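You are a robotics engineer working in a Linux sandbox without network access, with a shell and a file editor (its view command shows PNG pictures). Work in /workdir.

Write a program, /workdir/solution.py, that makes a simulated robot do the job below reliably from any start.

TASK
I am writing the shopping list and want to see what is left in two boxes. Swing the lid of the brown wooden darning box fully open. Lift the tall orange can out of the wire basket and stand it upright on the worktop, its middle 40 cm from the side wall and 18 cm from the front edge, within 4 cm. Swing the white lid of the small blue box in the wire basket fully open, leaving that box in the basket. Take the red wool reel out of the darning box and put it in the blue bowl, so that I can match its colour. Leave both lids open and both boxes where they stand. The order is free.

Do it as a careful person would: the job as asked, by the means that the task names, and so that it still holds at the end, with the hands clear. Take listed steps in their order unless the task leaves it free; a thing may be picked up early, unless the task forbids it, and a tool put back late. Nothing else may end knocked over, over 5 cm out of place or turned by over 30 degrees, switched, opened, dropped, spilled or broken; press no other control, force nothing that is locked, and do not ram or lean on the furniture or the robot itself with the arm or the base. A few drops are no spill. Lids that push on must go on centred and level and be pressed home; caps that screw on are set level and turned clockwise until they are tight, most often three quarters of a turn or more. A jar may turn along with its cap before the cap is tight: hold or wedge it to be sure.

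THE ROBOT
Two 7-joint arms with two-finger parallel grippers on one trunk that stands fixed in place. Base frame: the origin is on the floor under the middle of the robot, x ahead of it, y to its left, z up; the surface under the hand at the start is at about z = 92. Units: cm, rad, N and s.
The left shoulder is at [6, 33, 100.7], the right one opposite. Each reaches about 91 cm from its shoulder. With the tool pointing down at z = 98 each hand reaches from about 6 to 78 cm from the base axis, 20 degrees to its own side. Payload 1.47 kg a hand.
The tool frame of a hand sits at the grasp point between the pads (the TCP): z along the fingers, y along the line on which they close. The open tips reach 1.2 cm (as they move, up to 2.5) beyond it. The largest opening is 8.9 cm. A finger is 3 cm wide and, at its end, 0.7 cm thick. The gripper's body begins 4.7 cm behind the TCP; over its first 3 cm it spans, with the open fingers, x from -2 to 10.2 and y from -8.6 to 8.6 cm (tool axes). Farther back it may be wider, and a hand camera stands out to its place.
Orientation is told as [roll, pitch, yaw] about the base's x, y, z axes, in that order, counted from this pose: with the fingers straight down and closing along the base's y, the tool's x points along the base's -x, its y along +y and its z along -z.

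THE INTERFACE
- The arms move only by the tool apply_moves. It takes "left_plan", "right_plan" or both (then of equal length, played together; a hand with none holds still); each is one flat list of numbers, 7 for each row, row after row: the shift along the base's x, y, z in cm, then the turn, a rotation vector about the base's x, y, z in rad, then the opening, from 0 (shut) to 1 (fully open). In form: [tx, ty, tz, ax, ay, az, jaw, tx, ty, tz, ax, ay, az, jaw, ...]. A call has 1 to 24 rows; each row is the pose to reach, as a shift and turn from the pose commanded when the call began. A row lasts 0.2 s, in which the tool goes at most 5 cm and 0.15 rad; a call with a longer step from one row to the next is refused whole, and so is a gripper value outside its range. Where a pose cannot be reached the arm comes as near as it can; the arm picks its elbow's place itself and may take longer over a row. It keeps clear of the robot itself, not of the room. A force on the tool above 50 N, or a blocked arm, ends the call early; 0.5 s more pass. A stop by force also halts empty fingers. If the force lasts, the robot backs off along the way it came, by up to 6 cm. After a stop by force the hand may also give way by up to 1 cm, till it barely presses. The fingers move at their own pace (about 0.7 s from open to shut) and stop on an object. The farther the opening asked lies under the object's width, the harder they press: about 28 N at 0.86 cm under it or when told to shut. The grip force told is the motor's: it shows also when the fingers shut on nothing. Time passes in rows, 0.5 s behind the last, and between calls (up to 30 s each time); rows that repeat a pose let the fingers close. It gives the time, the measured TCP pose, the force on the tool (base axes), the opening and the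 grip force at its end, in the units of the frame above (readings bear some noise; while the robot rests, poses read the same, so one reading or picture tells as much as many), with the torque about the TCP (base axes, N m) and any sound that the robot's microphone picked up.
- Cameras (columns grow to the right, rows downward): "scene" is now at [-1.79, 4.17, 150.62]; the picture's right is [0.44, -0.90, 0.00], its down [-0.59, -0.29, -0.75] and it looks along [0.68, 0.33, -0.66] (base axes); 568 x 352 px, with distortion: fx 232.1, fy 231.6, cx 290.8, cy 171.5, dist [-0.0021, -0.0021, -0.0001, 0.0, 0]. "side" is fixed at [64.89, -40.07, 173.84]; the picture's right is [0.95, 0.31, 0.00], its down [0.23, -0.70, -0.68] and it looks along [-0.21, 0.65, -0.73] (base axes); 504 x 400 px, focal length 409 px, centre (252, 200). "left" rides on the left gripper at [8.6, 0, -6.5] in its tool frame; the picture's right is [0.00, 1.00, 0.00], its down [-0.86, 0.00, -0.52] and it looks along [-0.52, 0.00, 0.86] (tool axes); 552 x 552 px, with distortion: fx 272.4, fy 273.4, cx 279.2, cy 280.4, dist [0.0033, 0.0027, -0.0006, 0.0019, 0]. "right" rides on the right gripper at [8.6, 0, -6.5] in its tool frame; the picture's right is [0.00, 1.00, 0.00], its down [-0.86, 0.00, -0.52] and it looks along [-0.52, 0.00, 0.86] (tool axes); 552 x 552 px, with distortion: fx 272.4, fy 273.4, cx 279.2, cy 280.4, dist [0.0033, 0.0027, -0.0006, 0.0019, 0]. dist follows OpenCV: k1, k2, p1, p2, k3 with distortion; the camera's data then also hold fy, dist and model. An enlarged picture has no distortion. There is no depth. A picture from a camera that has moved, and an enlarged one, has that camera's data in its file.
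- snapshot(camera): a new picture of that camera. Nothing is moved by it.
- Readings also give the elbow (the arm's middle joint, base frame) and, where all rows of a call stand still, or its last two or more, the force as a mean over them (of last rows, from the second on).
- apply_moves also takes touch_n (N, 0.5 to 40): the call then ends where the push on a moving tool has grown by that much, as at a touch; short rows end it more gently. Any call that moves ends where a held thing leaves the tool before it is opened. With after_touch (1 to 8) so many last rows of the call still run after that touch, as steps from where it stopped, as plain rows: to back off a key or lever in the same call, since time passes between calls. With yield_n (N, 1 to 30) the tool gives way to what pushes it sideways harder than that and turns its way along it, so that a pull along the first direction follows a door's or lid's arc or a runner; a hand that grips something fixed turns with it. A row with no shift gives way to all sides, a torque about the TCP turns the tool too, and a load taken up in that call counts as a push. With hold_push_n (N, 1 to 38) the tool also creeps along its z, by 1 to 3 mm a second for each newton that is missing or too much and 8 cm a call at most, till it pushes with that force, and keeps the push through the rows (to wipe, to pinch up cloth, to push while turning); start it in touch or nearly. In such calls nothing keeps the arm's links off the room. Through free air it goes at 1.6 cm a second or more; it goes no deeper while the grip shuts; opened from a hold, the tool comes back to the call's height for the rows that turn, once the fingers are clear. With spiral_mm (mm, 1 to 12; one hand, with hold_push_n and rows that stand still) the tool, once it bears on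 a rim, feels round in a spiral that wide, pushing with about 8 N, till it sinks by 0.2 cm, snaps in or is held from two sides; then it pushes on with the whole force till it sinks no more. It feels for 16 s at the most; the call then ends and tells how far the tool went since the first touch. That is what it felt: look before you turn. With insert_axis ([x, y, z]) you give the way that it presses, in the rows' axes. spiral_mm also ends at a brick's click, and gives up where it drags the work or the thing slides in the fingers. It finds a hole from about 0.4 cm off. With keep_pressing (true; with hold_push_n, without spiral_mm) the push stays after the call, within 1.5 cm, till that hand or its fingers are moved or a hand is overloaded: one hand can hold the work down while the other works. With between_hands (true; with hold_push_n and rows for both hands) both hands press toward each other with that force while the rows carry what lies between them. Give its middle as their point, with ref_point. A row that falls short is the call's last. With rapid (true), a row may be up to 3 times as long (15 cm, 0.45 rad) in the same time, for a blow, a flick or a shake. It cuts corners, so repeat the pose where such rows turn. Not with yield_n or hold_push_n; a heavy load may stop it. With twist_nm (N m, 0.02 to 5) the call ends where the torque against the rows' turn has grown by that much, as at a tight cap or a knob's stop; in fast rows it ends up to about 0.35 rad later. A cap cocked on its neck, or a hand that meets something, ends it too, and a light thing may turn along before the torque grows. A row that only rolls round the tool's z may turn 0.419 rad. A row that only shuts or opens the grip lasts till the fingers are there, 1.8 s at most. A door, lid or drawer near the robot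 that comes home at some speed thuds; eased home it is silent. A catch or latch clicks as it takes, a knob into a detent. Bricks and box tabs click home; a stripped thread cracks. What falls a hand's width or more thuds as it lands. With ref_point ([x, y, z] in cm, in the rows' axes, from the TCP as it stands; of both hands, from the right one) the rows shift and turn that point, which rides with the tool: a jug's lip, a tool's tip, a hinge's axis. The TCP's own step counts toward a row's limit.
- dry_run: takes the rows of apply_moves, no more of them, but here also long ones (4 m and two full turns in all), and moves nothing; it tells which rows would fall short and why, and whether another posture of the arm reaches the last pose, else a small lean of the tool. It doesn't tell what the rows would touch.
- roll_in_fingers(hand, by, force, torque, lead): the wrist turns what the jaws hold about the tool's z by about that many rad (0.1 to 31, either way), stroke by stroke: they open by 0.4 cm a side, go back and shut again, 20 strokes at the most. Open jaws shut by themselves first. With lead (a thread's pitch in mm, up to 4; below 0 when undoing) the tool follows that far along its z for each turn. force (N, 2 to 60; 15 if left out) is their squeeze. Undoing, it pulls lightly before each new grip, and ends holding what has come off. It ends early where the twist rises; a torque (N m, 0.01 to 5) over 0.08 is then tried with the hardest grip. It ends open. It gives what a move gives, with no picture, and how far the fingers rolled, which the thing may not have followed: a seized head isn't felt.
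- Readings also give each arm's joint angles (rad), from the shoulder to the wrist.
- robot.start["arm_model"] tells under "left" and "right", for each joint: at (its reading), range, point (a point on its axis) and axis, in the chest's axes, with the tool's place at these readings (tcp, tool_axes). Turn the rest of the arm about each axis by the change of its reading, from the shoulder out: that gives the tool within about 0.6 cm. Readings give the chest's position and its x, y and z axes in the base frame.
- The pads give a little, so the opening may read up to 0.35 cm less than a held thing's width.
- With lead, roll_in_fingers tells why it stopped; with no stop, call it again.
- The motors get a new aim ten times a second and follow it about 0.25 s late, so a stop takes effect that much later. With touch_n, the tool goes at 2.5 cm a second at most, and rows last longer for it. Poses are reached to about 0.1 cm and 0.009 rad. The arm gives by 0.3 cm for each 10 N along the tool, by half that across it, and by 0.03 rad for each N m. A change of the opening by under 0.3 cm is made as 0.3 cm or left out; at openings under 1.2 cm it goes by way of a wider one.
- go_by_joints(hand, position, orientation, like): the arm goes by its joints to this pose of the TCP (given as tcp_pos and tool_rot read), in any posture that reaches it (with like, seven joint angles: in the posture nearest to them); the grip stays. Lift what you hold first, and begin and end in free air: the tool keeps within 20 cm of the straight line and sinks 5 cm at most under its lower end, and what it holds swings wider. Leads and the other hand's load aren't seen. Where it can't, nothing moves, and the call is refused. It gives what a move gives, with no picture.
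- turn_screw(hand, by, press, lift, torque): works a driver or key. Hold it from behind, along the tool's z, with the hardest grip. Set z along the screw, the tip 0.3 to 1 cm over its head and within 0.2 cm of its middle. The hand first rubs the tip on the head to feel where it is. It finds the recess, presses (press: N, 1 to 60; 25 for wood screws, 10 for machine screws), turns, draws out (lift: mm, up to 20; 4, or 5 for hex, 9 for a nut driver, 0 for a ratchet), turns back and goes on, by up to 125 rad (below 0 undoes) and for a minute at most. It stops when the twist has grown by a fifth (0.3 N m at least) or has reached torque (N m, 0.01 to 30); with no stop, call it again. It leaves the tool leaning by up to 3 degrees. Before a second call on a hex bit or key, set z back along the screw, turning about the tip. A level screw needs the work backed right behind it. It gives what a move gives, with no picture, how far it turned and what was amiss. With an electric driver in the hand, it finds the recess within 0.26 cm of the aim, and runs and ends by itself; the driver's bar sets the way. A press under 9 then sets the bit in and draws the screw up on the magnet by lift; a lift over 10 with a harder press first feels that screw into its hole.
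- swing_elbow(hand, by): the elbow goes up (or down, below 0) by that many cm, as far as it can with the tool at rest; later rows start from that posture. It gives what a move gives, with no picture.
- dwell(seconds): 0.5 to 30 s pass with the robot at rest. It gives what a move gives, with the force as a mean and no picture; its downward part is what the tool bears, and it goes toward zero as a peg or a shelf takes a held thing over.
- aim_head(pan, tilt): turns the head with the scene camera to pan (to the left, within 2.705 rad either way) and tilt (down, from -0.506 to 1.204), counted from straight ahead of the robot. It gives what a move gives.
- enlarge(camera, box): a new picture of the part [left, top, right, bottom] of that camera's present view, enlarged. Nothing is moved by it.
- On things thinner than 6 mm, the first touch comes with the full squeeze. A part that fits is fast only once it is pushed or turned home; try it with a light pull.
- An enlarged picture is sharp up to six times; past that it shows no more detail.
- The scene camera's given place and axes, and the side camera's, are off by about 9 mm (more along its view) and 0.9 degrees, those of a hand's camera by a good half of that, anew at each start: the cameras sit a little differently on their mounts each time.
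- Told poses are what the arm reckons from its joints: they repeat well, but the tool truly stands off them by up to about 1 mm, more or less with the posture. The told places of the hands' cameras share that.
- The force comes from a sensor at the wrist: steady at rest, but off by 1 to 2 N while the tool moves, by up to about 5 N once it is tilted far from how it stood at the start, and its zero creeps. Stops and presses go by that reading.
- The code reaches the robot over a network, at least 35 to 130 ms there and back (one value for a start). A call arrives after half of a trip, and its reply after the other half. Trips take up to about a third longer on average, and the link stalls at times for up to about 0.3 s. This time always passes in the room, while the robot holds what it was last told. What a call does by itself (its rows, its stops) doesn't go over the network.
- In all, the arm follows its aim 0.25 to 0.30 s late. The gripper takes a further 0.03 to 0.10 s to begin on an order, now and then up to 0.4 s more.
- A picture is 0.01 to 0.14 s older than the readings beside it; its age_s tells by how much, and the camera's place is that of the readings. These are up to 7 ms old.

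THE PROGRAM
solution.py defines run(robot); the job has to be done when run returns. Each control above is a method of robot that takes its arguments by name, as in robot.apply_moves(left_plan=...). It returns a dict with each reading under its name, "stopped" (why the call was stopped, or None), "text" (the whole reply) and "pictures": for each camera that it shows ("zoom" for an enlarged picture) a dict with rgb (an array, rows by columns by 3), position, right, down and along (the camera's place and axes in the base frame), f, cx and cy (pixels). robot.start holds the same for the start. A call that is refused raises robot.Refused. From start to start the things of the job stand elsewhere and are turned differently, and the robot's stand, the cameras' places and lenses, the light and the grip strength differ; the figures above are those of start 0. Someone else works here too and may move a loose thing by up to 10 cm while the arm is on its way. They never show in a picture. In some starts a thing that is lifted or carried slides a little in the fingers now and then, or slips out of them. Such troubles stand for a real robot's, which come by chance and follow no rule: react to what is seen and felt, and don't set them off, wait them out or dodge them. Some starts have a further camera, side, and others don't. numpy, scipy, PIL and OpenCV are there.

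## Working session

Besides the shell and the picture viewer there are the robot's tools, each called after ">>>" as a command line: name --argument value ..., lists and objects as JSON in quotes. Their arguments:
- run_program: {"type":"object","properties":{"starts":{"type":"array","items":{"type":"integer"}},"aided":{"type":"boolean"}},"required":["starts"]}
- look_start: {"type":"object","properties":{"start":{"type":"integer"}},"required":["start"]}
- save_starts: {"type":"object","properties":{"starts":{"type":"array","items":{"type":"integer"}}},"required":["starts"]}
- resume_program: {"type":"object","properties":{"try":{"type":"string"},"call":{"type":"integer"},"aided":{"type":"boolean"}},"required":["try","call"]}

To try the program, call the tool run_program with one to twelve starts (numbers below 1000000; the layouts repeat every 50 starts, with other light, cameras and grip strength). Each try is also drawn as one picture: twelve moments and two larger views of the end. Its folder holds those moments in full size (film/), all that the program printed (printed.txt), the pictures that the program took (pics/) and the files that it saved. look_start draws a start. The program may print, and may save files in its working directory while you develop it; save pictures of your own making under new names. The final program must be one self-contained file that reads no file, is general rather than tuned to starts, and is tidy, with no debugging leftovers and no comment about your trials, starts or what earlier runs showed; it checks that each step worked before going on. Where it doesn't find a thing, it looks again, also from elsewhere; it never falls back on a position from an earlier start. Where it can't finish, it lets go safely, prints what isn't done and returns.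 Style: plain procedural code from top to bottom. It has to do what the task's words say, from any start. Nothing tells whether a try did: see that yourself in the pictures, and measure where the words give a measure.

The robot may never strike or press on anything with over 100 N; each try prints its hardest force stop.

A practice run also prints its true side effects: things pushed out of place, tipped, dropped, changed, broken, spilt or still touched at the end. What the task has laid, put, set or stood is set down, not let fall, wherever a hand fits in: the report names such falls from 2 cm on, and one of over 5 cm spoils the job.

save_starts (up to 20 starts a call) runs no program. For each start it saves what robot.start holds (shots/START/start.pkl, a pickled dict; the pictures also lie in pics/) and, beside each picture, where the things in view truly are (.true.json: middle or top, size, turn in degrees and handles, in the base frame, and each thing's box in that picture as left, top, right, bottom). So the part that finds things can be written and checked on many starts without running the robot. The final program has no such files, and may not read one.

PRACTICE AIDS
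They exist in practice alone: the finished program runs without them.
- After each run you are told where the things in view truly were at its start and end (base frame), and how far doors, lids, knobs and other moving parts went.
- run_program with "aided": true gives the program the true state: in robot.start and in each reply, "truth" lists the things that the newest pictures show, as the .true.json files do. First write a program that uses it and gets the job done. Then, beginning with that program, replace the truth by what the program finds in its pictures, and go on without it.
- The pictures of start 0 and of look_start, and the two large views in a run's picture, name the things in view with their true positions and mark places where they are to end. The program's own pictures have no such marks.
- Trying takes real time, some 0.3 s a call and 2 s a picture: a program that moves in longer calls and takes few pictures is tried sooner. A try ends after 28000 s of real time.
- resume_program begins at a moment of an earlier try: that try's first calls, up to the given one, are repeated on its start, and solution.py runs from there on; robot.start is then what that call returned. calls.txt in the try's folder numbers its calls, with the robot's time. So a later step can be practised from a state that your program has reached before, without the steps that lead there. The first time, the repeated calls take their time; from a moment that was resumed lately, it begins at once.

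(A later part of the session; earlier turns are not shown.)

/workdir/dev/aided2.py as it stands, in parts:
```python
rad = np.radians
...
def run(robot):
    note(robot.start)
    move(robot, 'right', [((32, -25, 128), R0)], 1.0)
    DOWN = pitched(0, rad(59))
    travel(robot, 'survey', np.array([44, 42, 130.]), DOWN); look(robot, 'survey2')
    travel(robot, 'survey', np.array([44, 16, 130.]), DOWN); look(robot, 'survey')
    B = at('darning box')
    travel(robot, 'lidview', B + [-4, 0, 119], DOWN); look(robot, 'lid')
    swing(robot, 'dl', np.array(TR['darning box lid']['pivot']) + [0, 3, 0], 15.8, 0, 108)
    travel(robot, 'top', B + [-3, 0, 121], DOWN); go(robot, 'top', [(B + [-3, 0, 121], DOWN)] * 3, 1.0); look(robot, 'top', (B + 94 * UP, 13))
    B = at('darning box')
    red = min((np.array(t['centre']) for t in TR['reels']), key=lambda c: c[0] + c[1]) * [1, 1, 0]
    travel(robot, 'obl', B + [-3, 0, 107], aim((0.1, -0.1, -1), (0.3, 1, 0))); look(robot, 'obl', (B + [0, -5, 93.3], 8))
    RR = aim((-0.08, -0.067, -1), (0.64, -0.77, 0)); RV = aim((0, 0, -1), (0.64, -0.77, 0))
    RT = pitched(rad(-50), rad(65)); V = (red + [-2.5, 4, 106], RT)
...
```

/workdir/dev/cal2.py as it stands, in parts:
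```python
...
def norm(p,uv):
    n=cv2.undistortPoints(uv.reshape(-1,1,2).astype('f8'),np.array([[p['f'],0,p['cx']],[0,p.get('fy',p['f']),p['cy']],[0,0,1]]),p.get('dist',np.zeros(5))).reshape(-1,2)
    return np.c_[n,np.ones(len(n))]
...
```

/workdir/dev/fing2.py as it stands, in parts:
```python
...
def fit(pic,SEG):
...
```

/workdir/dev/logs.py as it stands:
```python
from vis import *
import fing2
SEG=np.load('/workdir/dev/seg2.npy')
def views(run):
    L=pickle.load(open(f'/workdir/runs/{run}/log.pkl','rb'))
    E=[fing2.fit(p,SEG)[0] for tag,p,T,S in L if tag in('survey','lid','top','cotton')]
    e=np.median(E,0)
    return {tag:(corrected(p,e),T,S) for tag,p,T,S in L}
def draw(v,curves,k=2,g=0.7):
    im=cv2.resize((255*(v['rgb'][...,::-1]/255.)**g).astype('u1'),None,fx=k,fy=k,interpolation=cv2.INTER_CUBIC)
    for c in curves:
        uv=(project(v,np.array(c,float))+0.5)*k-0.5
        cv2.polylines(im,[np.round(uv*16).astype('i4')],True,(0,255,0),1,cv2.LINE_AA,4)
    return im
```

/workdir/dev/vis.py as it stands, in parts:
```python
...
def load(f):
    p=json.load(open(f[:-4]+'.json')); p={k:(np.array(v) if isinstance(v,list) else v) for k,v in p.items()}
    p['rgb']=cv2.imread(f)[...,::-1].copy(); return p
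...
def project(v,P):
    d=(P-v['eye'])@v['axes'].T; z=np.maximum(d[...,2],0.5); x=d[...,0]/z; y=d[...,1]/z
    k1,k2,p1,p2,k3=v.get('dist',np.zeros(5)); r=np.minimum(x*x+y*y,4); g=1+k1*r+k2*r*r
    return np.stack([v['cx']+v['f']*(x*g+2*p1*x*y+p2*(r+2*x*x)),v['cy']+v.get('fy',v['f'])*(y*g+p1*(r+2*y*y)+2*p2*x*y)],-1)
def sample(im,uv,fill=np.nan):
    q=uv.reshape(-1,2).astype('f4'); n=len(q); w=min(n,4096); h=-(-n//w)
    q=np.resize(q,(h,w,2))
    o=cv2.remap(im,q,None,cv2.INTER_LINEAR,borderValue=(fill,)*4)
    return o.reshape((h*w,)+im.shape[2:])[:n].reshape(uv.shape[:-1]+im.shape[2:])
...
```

View /workdir/dev/m.png

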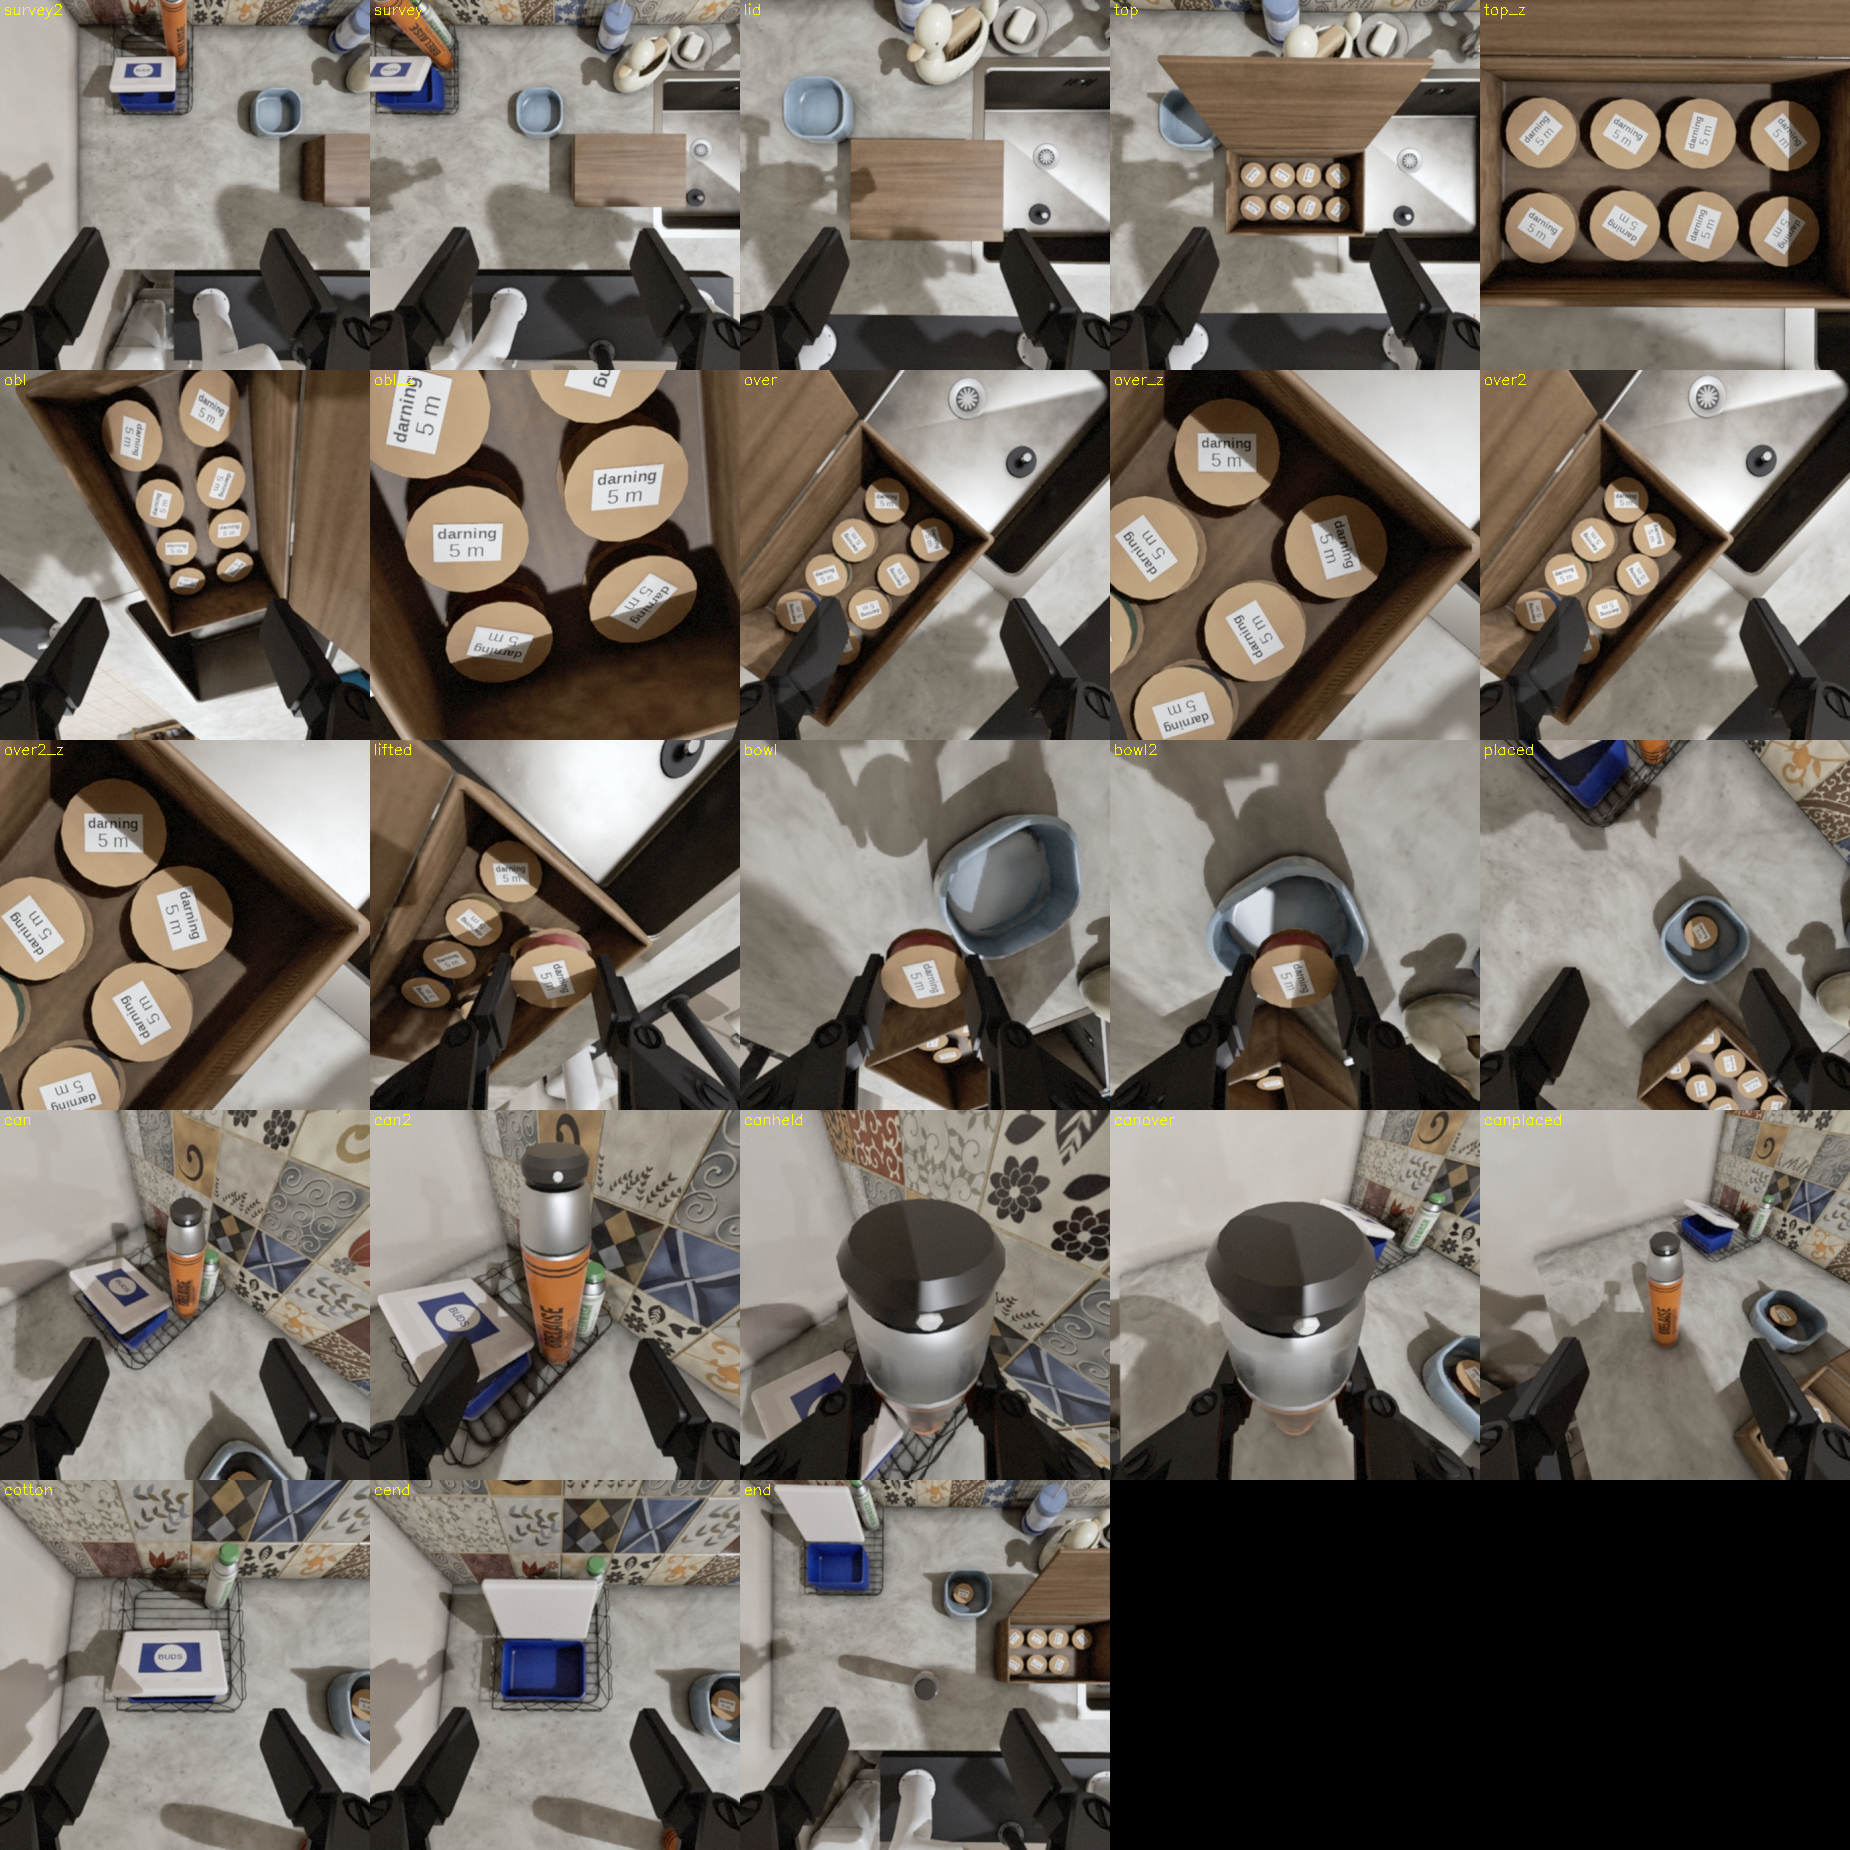

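```bash
cd /workdir/dev; cat > ds.py <<'E'
from logs import *
import glob,os
D={}
for d in sorted(glob.glob('/workdir/runs/015_*')):
    n=os.path.basename(d); D[int(n.split('start')[1])]={k:(v,{t['name']:t for t in T if 'reel' not in t['name']}|{'reels':[t for t in T if 'reel' in t['name']]},S) for k,(v,T,S) in views(n).items()}
pickle.dump(D,open('ds.pkl','wb'))
v,T,S=D[4]['survey']; print({k:(t if k!='reels' else 0) for k,t in T.items() if k in('darning box','darning box lid','wool bowl','deodorant can','corner worktop','cotton bud box lid')}); print(list(T))
E
python ds.py; cat > col.py <<'E'
from vis import *
D=pickle.load(open('ds.pkl','rb'))
def patch(v,c,hx,hy):
    g=np.stack(np.meshgrid(np.linspace(-hx,hx,15),np.linspace(-hy,hy,15),[0]),-1).reshape(-1,3)
    return sample(cv2.GaussianBlur(v['rgb'].astype('f4'),(0,0),1),project(v,g+c))
for s,V in D.items():
    v,T,S=V['survey']; B=np.array(T['darning box']['centre'])*[1,1,0]
    v2=V['survey2'][0]
    w=np.nanmedian(patch(v2,np.array([48,42,92]),12,16),0); wb=w.mean()/w
    def st(p): p=np.log(p*wb+4); a=np.c_[p[:,0]-p[:,1],p[:,1]-p[:,2]]; return '%5.2f %5.2f %3d'%(*np.nanmedian(a,0),np.exp(np.nanmedian(p.mean(1))))+'(%.2f %.2f)'%tuple(np.nanstd(a,0))
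    print(s,w.astype(int),'top',st(patch(v,B+[0,25,92],8,10)),'|lid',st(patch(v,B+[0,0,99.8],7,11)),'|bowl',st(patch(v,B+[14,20,94],3.5,3.5)),'|can',st(patch(v2,B+[26,44,102],.5,1.5)),'|reel',st(patch(V['top'][0],B+[-3.1,2.6,94.1],1.7,1.7)),'|floor',st(patch(V['top'][0],B+[0,0,92.5],.3,7)))
E
python col.py
```

```text
{'darning box lid': {'name': 'darning box lid', 'centre': [51.6, 0.1, 99.4], 'handles': [[43.9, 0.1, 99.4]], 'moves': 'turns', 'axis': [0.0, 1.0, 0.0], 'pivot': [59.5, 0.1, 99.2], 'now': -0.0, 'shut_open': [0.0, 105.0]}, 'deodorant can': {'name': 'deodorant can', 'centre': [79.6, 44.2, 102.5], 'size': [4.5, 4.5, 20.3], 'yaw': -40.0, 'tilt': 0, 'foot_top_z': [92.4, 112.7]}, 'corner worktop': {'name': 'corner worktop', 'top': [50.0, 20.0, 92.0], 'size': [50.0, 40.0], 'yaw': -90.0}, 'cotton bud box lid': {'name': 'cotton bud box lid', 'centre': [72.1, 51.0, 99.9], 'handles': [[67.7, 50.9, 101.8]], 'moves': 'turns', 'axis': [-0.02, 1.0, 0.0], 'pivot': [76.1, 51.1, 97.4], 'now': 24.3, 'shut_open': [0.0, 110.0]}, 'wool bowl': {'name': 'wool bowl', 'centre': [66.0, 20.1, 94.0], 'size': [11.0, 11.0, 4.0], 'yaw': -90.0, 'tilt': 0, 'foot_top_z': [92.0, 96.0]}, 'darning box': {'name': 'darning box', 'centre': [52.0, 0.1, 95.5], 'size': [24.0, 15.0, 7.0], 'yaw': -90.0, 'tilt': 0, 'foot_top_z': [92.0, 99.0]}}
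['darning box lid', 'deodorant can', 'corner worktop', 'cotton bud box lid', 'wool bowl', 'darning box', 'reels']
10 [123 119 108] top -0.00 -0.00 133(0.03 0.04) |lid  0.20  0.18  80(0.03 0.04) |bowl -0.19 -0.20 106(0.02 0.03) |can  0.68  0.68  42(0.10 0.10) |reel  0.19  0.20 108(0.11 0.14) |floor  0.23  0.23  46(0.05 0.07)
11 [107  94  78] top -0.00  0.00  90(0.04 0.07) |lid  0.22  0.23  55(0.06 0.11) |bowl -0.20 -0.21  73(0.05 0.06) |can  0.71  0.72  37(0.10 0.15) |reel  0.19  0.21  92(0.12 0.16) |floor  0.25  0.29  36(0.06 0.07)
12 [159 143 119] top -0.00 -0.00 141(0.03 0.06) |lid  0.18  0.15  96(0.03 0.06) |bowl -0.18 -0.20 115(0.04 0.05) |can  0.65  0.64  58(0.08 0.09) |reel  0.16  0.15 127(0.10 0.15) |floor  0.21  0.22  60(0.02 0.03)
13 [109 103  90] top  0.00  0.01 107(0.04 0.07) |lid  0.32  0.45  31(0.09 0.17) |bowl -0.20 -0.21  83(0.04 0.06) |can  0.64  0.65  43(0.06 0.07) |reel  0.32  0.44  40(0.15 0.24) |floor  0.38  0.22   8(0.11 0.07)
14 [121 116 101] top -0.00  0.00 119(0.03 0.06) |lid  0.20  0.19  74(0.03 0.05) |bowl -0.18 -0.19  99(0.03 0.06) |can  0.64  0.65  43(0.10 0.13) |reel  0.20  0.21 103(0.11 0.15) |floor  0.22  0.24  43(0.05 0.06)
3 [103  98  88] top -0.00 -0.00  99(0.03 0.05) |lid  0.18  0.14  69(0.03 0.05) |bowl -0.19 -0.21  84(0.04 0.05) |can  0.72  0.76  37(0.09 0.13) |reel  0.18  0.18 100(0.11 0.14) |floor  0.22  0.21  45(0.02 0.03)
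30 [112 104  92] top -0.00 -0.00 107(0.03 0.05) |lid  0.19  0.16  69(0.03 0.04) |bowl -0.19 -0.21  84(0.04 0.04) |can  0.74  0.83  35(0.09 0.15) |reel  0.17  0.15  97(0.10 0.14) |floor  0.22  0.22  42(0.02 0.04)
4 [147 142 133] top -0.00 -0.01 146(0.03 0.05) |lid  0.17  0.13 106(0.03 0.04) |bowl -0.17 -0.18 123(0.04 0.04) |can  0.60  0.54  64(0.11 0.14) |reel  0.13  0.15 150(0.09 0.13) |floor  0.20  0.18  76(0.01 0.02)
46 [140 133 123] top -0.00 -0.00 133(0.03 0.04) |lid  0.20  0.18  83(0.03 0.04) |bowl -0.19 -0.20 106(0.03 0.03) |can  0.67  0.64  48(0.11 0.12) |reel  0.18  0.19 128(0.10 0.13) |floor  0.21  0.19  62(0.02 0.02)
5 [136 132 118] top -0.00  0.00 141(0.03 0.04) |lid  0.20  0.18  89(0.04 0.09) |bowl -0.19 -0.20 115(0.03 0.03) |can  0.65  0.61  54(0.19 0.19) |reel  0.19  0.21 125(0.10 0.15) |floor  0.21  0.22  56(0.05 0.05)
7 [122 115 102] top -0.00  0.00 117(0.03 0.05) |lid  0.21  0.20  74(0.03 0.05) |bowl -0.20 -0.21  96(0.03 0.03) |can  0.65  0.63  49(0.07 0.12) |reel  0.16  0.16 113(0.10 0.14) |floor  0.22  0.23  50(0.01 0.02)
9 [132 126 112] top -0.01 -0.01 133(0.03 0.05) |lid  0.19  0.16  87(0.03 0.04) |bowl -0.19 -0.20 110(0.03 0.04) |can  0.71  0.75  48(0.07 0.09) |reel  0.17  0.18 111(0.10 0.14) |floor  0.21  0.21  49(0.04 0.06)
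```

```bash
cd /workdir/dev; cat > fm.py <<'E'
from vis import *
import sys
D=pickle.load(open('ds.pkl','rb'))
def patch(v,c,hx,hy):
    g=np.stack(np.meshgrid(np.linspace(-hx,hx,15),np.linspace(-hy,hy,15),[0]),-1).reshape(-1,3)
    return sample(cv2.GaussianBlur(v['rgb'].astype('f4'),(0,0),1),project(v,g+c))
rows=[]
for a in sys.argv[1:]:
    s,tag=a.split(':'); V=D[int(s)]
    w=np.nanmedian(patch(V['survey2'][0],np.array([48,42,92]),12,16),0); wb=w.mean()/w
    im=cv2.GaussianBlur(V[tag][0]['rgb'].astype('f4'),(0,0),0.8)*wb; L=np.log(im+10)
    f=[255*np.clip(im/255,0,1)[...,::-1]**.6]+[np.repeat(np.clip(128+k*x,0,255)[...,None],3,2) for k,x in((500,L[...,0]-L[...,1]),(250,L[...,0]-L[...,2]))]
    rows.append(np.hstack(f).astype('u1'))
cv2.imwrite('m.png',np.vstack(rows))
E
python fm.py 13:lid 13:top 11:lid
```

```text
(no output)
```

View /workdir/dev/m.png

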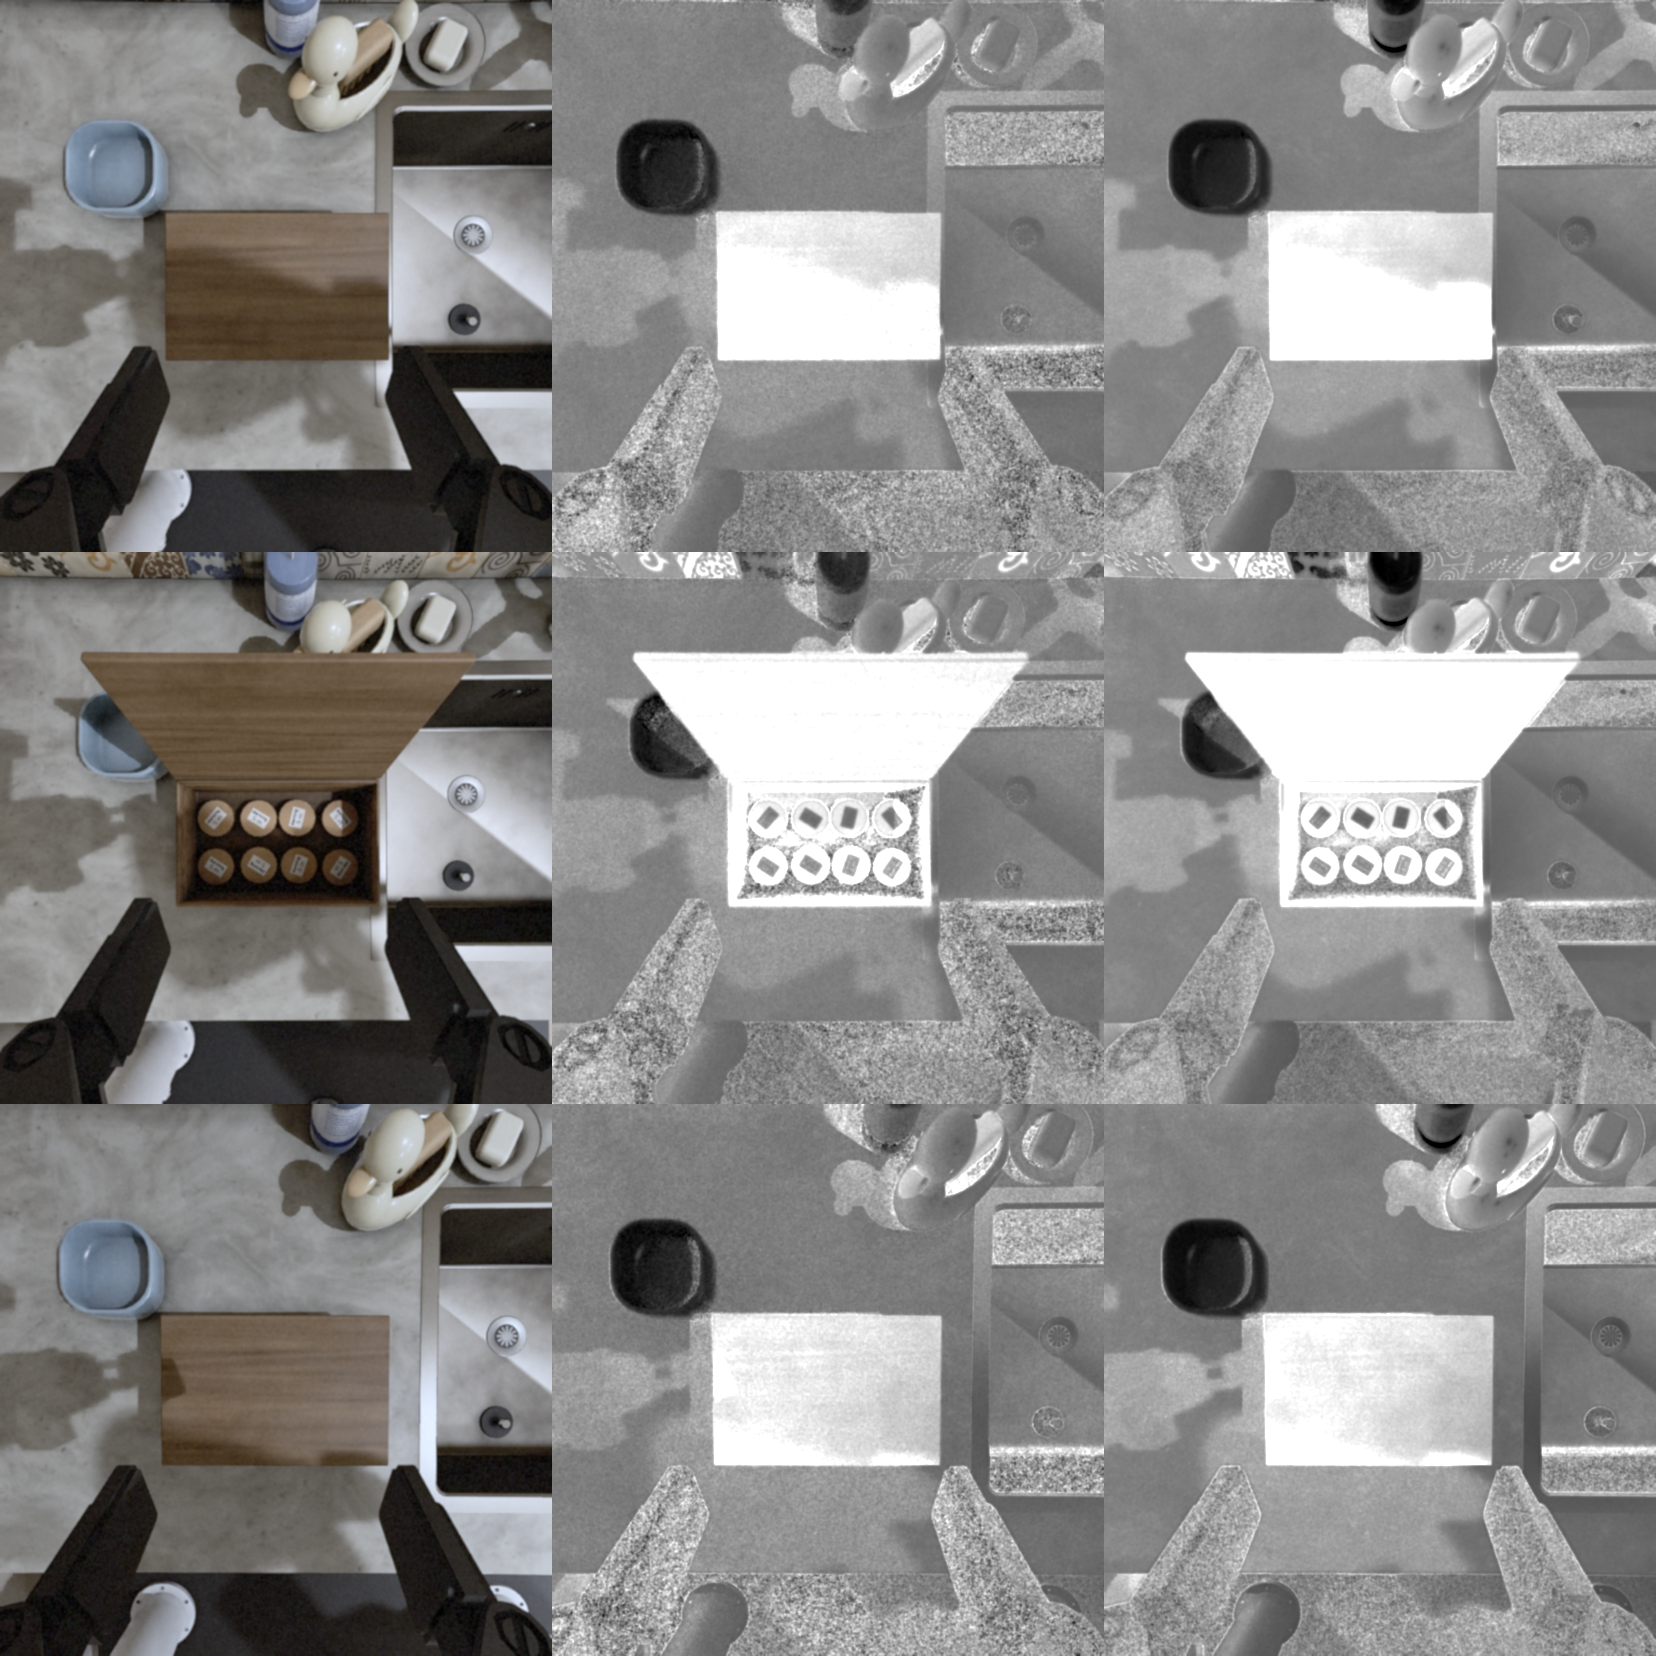

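```bash
cd /workdir/dev; cat grip.py | head -40; cat > see.py <<'E'
import numpy as np, cv2, itertools, pickle, time
from scipy.spatial.transform import Rotation as Rot
from scipy.optimize import minimize
np.set_printoptions(precision=2, suppress=True, linewidth=170)
UP = np.array([0, 0, 1.0]); rad = np.radians; TOP = 92.0
def ramp(a, low, high): return np.clip((a - low) / (high - low), 0, 1).astype('f4')
def develop(v, gains):
    f = v['f']; K = np.array([[f, 0, v['cx']], [0, f, v['cy']], [0, 0, 1]]); K0 = K.copy(); K0[1, 1] = v.get('fy', f)
    rgb = cv2.undistort(v['rgb'].astype('f4'), K0, np.array(v.get('dist', np.zeros(5)), float), None, K) * np.float32(gains)
    r, g, b = np.log(cv2.GaussianBlur(rgb, (0, 0), 0.7) + 8).transpose(2, 0, 1)
    return dict(eye=v['eye'], lens=K @ v['axes'], f=f, rgb=rgb, light=(r + g + b) / 3, wood=ramp(r - b, 0.08, 0.36), card=(2 * r - b) / 2,
                pale_blue=ramp(b - r, 0.04, 0.3) * ramp(b - g, 0.7, 0.45), deep_blue=ramp(b - g, 0.2, 0.7), orange=ramp(r - b, 0.45, 1.0) * ramp(r - g, 0.2, 0.4), dark=-(r + g + b) / 3)
def project(view, points):
    p = (points - view['eye']) @ view['lens'].T
    return p[..., :2] / np.maximum(p[..., 2:], 0.5)
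def sample(image, pixels):
    return cv2.remap(image, pixels.reshape(1, -1, 2).astype('f4'), None, cv2.INTER_LINEAR, borderValue=(np.nan,) * 4)[0]
def ring(radius, z, n=24):
    a = np.arange(n) * 2 * np.pi / n
    return np.column_stack([radius * np.cos(a), radius * np.sin(a), np.full(n, z)])
def block(xs, ys, zs): return np.array(list(itertools.product(xs, ys, zs)), float)
def about_z(a): return np.array([[np.cos(a), -np.sin(a), 0], [np.sin(a), np.cos(a), 0], [0, 0, 1]])
def about_y(a): return np.array([[np.cos(a), 0, np.sin(a)], [0, 1, 0], [-np.sin(a), 0, np.cos(a)]])
SHARE = (np.arange(96) + 0.5) / 96
def contrast(view, body, layer, band):
    hull = cv2.convexHull(project(view, body).astype('f4'))[:, 0]
    side = np.roll(hull, -1, 0) - hull; length = np.hypot(*side.T) + 1e-6; ends = np.cumsum(length)
    at = SHARE * ends[-1]; i = np.searchsorted(ends, at); along = side[i] / length[i, None]
    edge = hull[i] + along * (at - ends[i] + length[i])[:, None]
    out = along[:, ::-1] * (1, -1) * band
    a = sample(view[layer], edge + out * np.array([-1, -0.4, 0.4, 1])[:, None, None]).reshape(4, -1)
    return np.nansum(np.tanh(1.0 * (a[0] + a[1] - a[2] - a[3]))) / len(SHARE)
def match(views, shape, x, band):
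    bodies = shape(x)
    return np.mean([contrast(v, body, layer, max(1.5, band * v['f'] / np.linalg.norm(body[0] - v['eye']))) for v in views for body, layer in bodies])
def refine(views, shape, x, steps, bands=(1.0, 0.4, 0.12)):
    for band in bands:
        simplex = np.vstack([x, x + np.diag(steps) * band])
        best = minimize(lambda x: -match(views, shape, x, band), x, method='Nelder-Mead', options=dict(initial_simplex=simplex, maxfev=45 * len(x), xatol=0, fatol=0)); x = best.x
    return -best.fun, x
def search(views, shape, guesses, steps, bands=(1.0, 0.4, 0.12), keep=3):
    scores = np.array([match(views, shape, x, 1.5 * bands[0]) for x in guesses])
    return max((refine(views, shape, guesses[i], steps, bands) for i in np.argsort(-scores)[:keep]), key=lambda r: r[0])
def grid(*axes): return np.array(list(itertools.product(*axes)), float)
def place(body, x): return body @ about_z(x[2]).T + (x[0], x[1], 0)
def darning(x):
    lid = block((-15.8, 0), (-12, 12), (-0.2, 0.6)) @ about_y(x[3]).T + (7.5, 0, 99.2)
    return [(place(block((-7.5, 7.5), (-12, 12), (92, 99)), x), 'wood'), (place(lid, x), 'wood')]
E
cat > tv.py <<'E'
from see import *
D=pickle.load(open('ds.pkl','rb'))
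def gains(V):
    v=develop(V['survey2'][0],[1,1,1]); w=np.nanmedian(sample(v['rgb'],project(v,grid(np.arange(38,60),np.arange(25,60),[92]))),0); return w.mean()/w
def get(s,tag): return develop(D[s][tag][0],gains(D[s])),D[s][tag][1],D[s][tag][2]
def show(items,k=1,cols=4,crop=None):
    ims=[]
    for v,bodies in items:
        im=cv2.resize((255*np.clip(v['rgb'][...,::-1]/230.,0,1)**.6).astype('u1'),None,fx=k,fy=k,interpolation=cv2.INTER_CUBIC)
        for b,_ in bodies:
            h=cv2.convexHull(project(v,b).astype('f4'))[:,0]; cv2.polylines(im,[np.round(((h+.5)*k-.5)*16).astype('i4')],True,(0,255,0),1,cv2.LINE_AA,4)
        if crop:
            c=((project(v,np.vstack([b for b,_ in bodies])).mean(0))*k).astype(int); c=np.clip(c,crop//2,im.shape[0]-crop//2); im=im[c[1]-crop//2:c[1]+crop//2,c[0]-crop//2:c[0]+crop//2]
        ims.append(im)
    while len(ims)%cols: ims.append(ims[0]*0)
    cv2.imwrite('m.png',np.vstack([np.hstack(ims[i:i+cols]) for i in range(0,len(ims),cols)]))
E
cat > a1.py <<'E'
from tv import *
for s in D:
    out=[]
    t0=time.time()
    for tag in('survey','lid','top'):
        v,T,S=get(s,tag); B=np.array(T['darning box']['centre']); 
        if tag=='survey': sc,x=search([v],lambda x:darning([*x,0]),grid(np.arange(30,70,2.),np.arange(-10,30,2.),[0]),[1,1,.1]); x=np.r_[x,0]
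        elif tag=='lid': sc,x=refine([v],lambda x:darning([*x,0]),x[:3],[1,1,.1]); x=np.r_[x,0]
        else: sc,x=search([v],darning,grid(x[:1],x[1:2],x[2:3],rad(np.arange(0,111,5))),[1,1,.1,.1],keep=1)
        out+=[sc,*(x[:2]-B[:2]),np.degrees(x[2])-T['darning box']['yaw']-90]
    print(s,np.array(out),'%.1f'%np.degrees(x[3]),'%.1fs'%(time.time()-t0))
E
python a1.py
```

```text
import pickle,numpy as np,cv2
ims=[]
for i in range(5):
    z,tp,tR,op=pickle.load(open(f'runs/007_start0/g_{i}.pkl','rb'))
    im=z['rgb']; 
    lat=1 if i>=2 else 0
    # resample onto tool plane
    s=24; U=np.arange(-12*s,12*s)/s; V=np.arange(-22*s,4*s)/s
    uu,vv=np.meshgrid(U,V)
    P=tp+uu[...,None]*tR[:,lat]+vv[...,None]*tR[:,2]-z['position']
    d=P@z['along']; mx=z['cx']+z['f']*(P@z['right'])/d; my=z['cy']+z['f']*(P@z['down'])/d
    o=cv2.remap(im,mx.astype('f4'),my.astype('f4'),cv2.INTER_CUBIC)
    o=(255*(o/255.)**0.6).astype('u1')
    for k in range(-12,13,2): cv2.line(o,((k+12)*s,0),((k+12)*s,o.shape[0]),(255,0,0) if k==0 else (0,200,0),1); cv2.putText(o,str(k),((k+12)*s+2,12),0,0.4,(255,255,0))
    for k in range(-22,5,2): cv2.line(o,(0,(k+22)*s),(o.shape[1],(k+22)*s),(255,0,0) if k==0 else (0,200,0),1); cv2.putText(o,str(k),(2,(k+22)*s-2),0,0.4,(255,255,0))
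    ims.append(o); print(op)
ims.append(ims[0]*0)
cv2.imwrite('dev/m.png',np.vstack([np.hstack(ims[:3]),np.hstack(ims[3:])])[...,::-1])
10 [ 0.51  0.27  0.06 -0.95  0.38  0.48 -0.04 -0.45  0.41  0.63  0.33 -0.64] 101.2 0.5s
11 [ 0.43  0.49 -0.02 -0.5   0.34  0.59  0.05 -1.24  0.45  0.33  0.09 -0.51] 105.0 0.5s
12 [ 0.41 -0.17  0.55 -0.02  0.41  0.    0.33 -0.49  0.38 -0.05  0.46 -0.42] 103.9 0.5s
13 [ 0.38 -0.14  0.47 -0.42  0.48 -0.    0.42 -0.49  0.41 -0.11  0.41 -0.47] 103.7 0.5s
14 [ 0.34  0.83  0.43 -0.89  0.28  0.86  1.52 -0.72  0.32  0.16  0.28 -1.46] 110.1 0.5s
3 [ 0.44  0.11  0.09 -0.25  0.44  0.24  0.06 -0.3   0.42  0.3   0.05 -0.02] 103.2 0.4s
30 [ 0.41  0.03 -0.04 -0.3   0.45  0.22  0.07 -0.11  0.42  0.22  0.17  0.  ] 103.1 0.4s
4 [ 0.4  -0.01  0.46  0.39  0.38  0.14  0.24  0.01  0.43 -0.01  0.18 -0.2 ] 105.9 0.4s
46 [ 0.55  0.04  0.1  -0.13  0.49  0.22  0.16 -0.38  0.47  0.17  0.16 -0.24] 103.4 0.5s
5 [ 0.41  0.52 -0.11 -0.34  0.29  0.7  -0.28 -1.19  0.44  0.27 -0.21 -0.39] 106.3 0.4s
7 [ 0.56 -0.17  0.11 -0.25  0.47 -0.1   0.11 -0.24  0.42 -0.13  0.02  0.22] 104.2 0.4s
9 [ 0.42  0.28  0.04 -0.85  0.33  0.52  0.18 -1.36  0.49  0.27  0.21 -1.07] 105.9 0.5s
```

```bash
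cd /workdir/dev; cat > a2.py <<'E'
from tv import *
it=[]
for s in (14,5,9):
    v,T,S=get(s,'lid'); B=np.array(T['darning box']['centre'])
    x=np.r_[B[:2],0,0]; print(match([v],darning,x,0.12),[contrast(v,b,l,1.5) for b,l in darning(x)],S['left_opening'])
    it.append((v,darning(x)))
show(it,2,3,600)
E
python a2.py
```

```text
0.1587597 [np.float32(0.06597173), np.float32(0.25154766)] 8.88
0.09826077 [np.float32(0.0297475), np.float32(0.16677403)] 8.89
0.07950355 [np.float32(0.03336946), np.float32(0.12563764)] 8.88
```

View /workdir/dev/m.png

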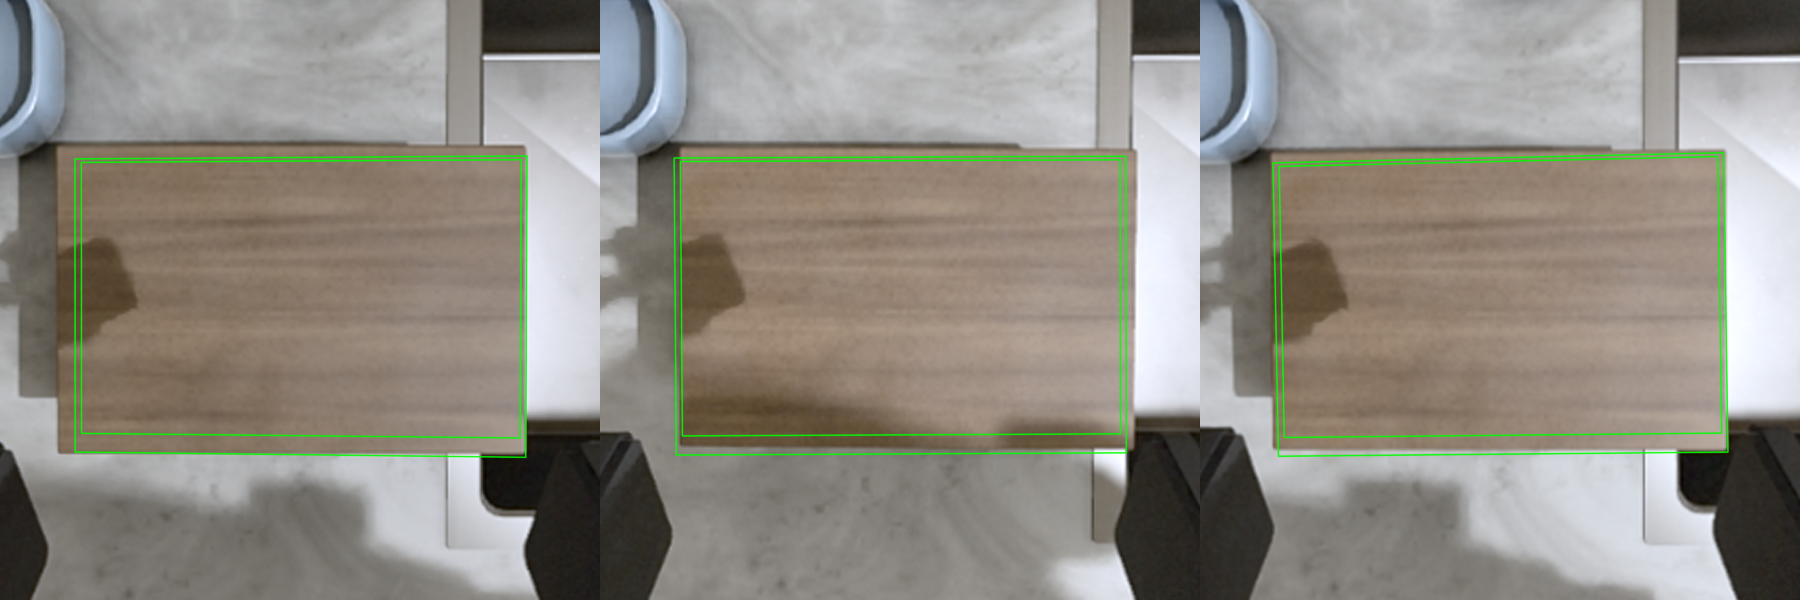

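```bash
cd /workdir/dev; cat > a3.py <<'E'
from tv import *
import fing2
SEG=np.load('seg2.npy')
for s in D:
    L=pickle.load(open(f'/workdir/runs/015_start{s}/log.pkl','rb'))
    E=np.array([fing2.fit(p,SEG)[0] for tag,p,T,S in L if tag in('survey2','survey','lid','top','cotton','can')])*[1,1,1,57.3,57.3,57.3]
    v,T,S=get(s,'lid'); p=D[s]['lid'][0]
    print(s,T['darning box']['size'],T['darning box']['yaw'],p['f'],p['fy'],p['cx'],p['cy'],p['dist'],p.get('age_s'),np.median(E,0),E.std(0))
E
python a3.py; cat cal2.py | head -50
```

```text
10 [24.0, 15.0, 7.0] -90.0 272.4 273.4 279.2 280.4 [ 0.003  0.003 -0.001  0.002  0.   ] 0.048 [ 0.572 -0.159 -0.543  0.071 -0.003 -0.01 ] [0.029 0.134 0.263 0.081 0.038 0.251]
11 [24.0, 15.0, 7.0] -90.0 272.4 273.4 279.2 280.4 [ 0.003  0.003 -0.001  0.002  0.   ] 0.017 [ 0.548 -0.672  0.418 -0.346 -0.046  0.228] [0.314 0.137 0.248 0.258 0.722 0.3  ]
12 [24.0, 15.0, 7.0] -90.0 272.4 273.4 279.2 280.4 [ 0.003  0.003 -0.001  0.002  0.   ] 0.047 [ 0.35  -0.014 -0.574  0.208  0.133 -0.041] [0.018 0.022 0.029 0.141 0.049 0.078]
13 [24.0, 15.0, 7.0] -90.0 272.4 273.4 279.2 280.4 [ 0.003  0.003 -0.001  0.002  0.   ] 0.032 [ 0.145 -0.086  0.243  0.132  0.064  0.354] [0.021 0.011 0.029 0.071 0.087 0.045]
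14 [24.0, 15.0, 7.0] -90.0 272.4 273.4 279.2 280.4 [ 0.003  0.003 -0.001  0.002  0.   ] 0.019 [ 0.964 -0.484  0.104 -0.201 -1.56  -0.091] [1.284 0.258 0.526 0.783 2.424 1.299]
3 [24.0, 15.0, 7.0] -90.0 272.4 273.4 279.2 280.4 [ 0.003  0.003 -0.001  0.002  0.   ] 0.109 [-0.025  0.072 -0.23  -0.02  -0.014  0.373] [0.011 0.01  0.013 0.057 0.056 0.014]
30 [24.0, 15.0, 7.0] -90.0 272.4 273.4 279.2 280.4 [ 0.003  0.003 -0.001  0.002  0.   ] 0.039 [ 0.289  0.054 -0.355 -0.047 -0.169  0.075] [0.016 0.008 0.007 0.043 0.068 0.024]
4 [24.0, 15.0, 7.0] -90.0 272.4 273.4 279.2 280.4 [ 0.003  0.003 -0.001  0.002  0.   ] 0.031 [ 0.485 -0.047  0.259 -0.584 -0.353 -0.814] [0.261 0.034 0.02  0.16  0.353 0.532]
46 [24.0, 15.0, 7.0] -90.0 272.4 273.4 279.2 280.4 [ 0.003  0.003 -0.001  0.002  0.   ] 0.079 [ 0.525 -0.042 -0.178  0.13   0.351  0.389] [0.013 0.005 0.003 0.024 0.055 0.015]
5 [24.0, 15.0, 7.0] -90.0 272.4 273.4 279.2 280.4 [ 0.003  0.003 -0.001  0.002  0.   ] 0.041 [ 0.274 -0.451  0.116 -0.319  0.333  0.241] [0.438 0.225 0.067 0.839 0.88  0.601]
7 [24.0, 15.0, 7.0] -90.0 272.4 273.4 279.2 280.4 [ 0.003  0.003 -0.001  0.002  0.   ] 0.028 [ 0.211  0.115  0.054 -0.051 -0.261 -0.04 ] [0.014 0.006 0.025 0.036 0.06  0.026]
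9 [24.0, 15.0, 7.0] -90.0 272.4 273.4 279.2 280.4 [ 0.003  0.003 -0.001  0.002  0.   ] 0.022 [ 0.264 -0.253  0.035 -0.233 -0.679  0.74 ] [0.574 0.084 0.094 0.271 1.331 0.555]
from vis import *
import fing2,sys,itertools
SEG=np.load('seg.npy')
def norm(p,uv):
    n=cv2.undistortPoints(uv.reshape(-1,1,2).astype('f8'),np.array([[p['f'],0,p['cx']],[0,p.get('fy',p['f']),p['cy']],[0,0,1]]),p.get('dist',np.zeros(5))).reshape(-1,2)
    return np.c_[n,np.ones(len(n))]
def calib(pics,verbose=False):
    sift=cv2.SIFT_create(3000,contrastThreshold=0.012,enable_precise_upscale=True); F=[]
    for p in pics:
        g=(255*(cv2.cvtColor(p['rgb'],cv2.COLOR_RGB2GRAY)/255.)**0.6).astype('u1')
        k,d=sift.detectAndCompute(g,None); F.append((norm(p,np.array([a.pt for a in k])),d))
    M=[]
    for i,j in itertools.combinations(range(len(pics)),2):
        m=[(a.queryIdx,a.trainIdx) for a,b in cv2.BFMatcher().knnMatch(F[i][1],F[j][1],2) if a.distance<0.75*b.distance]
        if len(m)>5: m=np.array(m); M.append([i,j,F[i][0][m[:,0]],F[j][0][m[:,1]]])
    def epi(e,m):
        a,b=corrected(pics[m[0]],e),corrected(pics[m[1]],e)
        u,v=m[2]@a['axes'],m[3]@b['axes']; t=b['eye']-a['eye']
        return 272*(np.cross(u,v)@t)/np.sqrt((np.cross(t,u)**2).sum(1)+(np.cross(t,v)**2).sum(1))
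    e=np.zeros(6); S=np.array([.4,.4,.4,.006,.006,.006])
    for m in M:
        ok=(np.abs(epi(e,m))<12)&(np.linalg.norm(m[2]-m[3],axis=1)>0.02); m[2],m[3]=m[2][ok],m[3][ok]
    for fs in (3,1,0.5):
        r=least_squares(lambda e:np.concatenate([epi(e,m) for m in M]+[e/S]),e,loss='cauchy',f_scale=fs,x_scale=S); e=r.x
    if verbose: print('n',len(r.fun),'inl',(np.abs(r.fun)<1).sum(),'med',np.median(np.abs(r.fun)).round(2))
    return e
if __name__=='__main__':
  sc=np.array([1,1,1,57.3,57.3,57.3]); old=pickle.load(open('cal.pkl','rb')); res={}
  for s in (20,30,7):
    pics=[load(f) for f in sorted(glob.glob(f'../runs/011_start{s}/pics/*_left.png'))]
    e=calib(pics,True); res[s]=e; print(s,'all ',e*sc); print('  even',calib(pics[::2])*sc); print('  odd ',calib(pics[1::2])*sc)
    ef=np.array([fing2.fit(p,SEG)[0] for p in pics]); print('  fing',np.median(ef,0)*sc,np.std(ef,0)*sc); print('  reel',old[s]*sc)
  pickle.dump(res,open('cal2.pkl','wb'))
```

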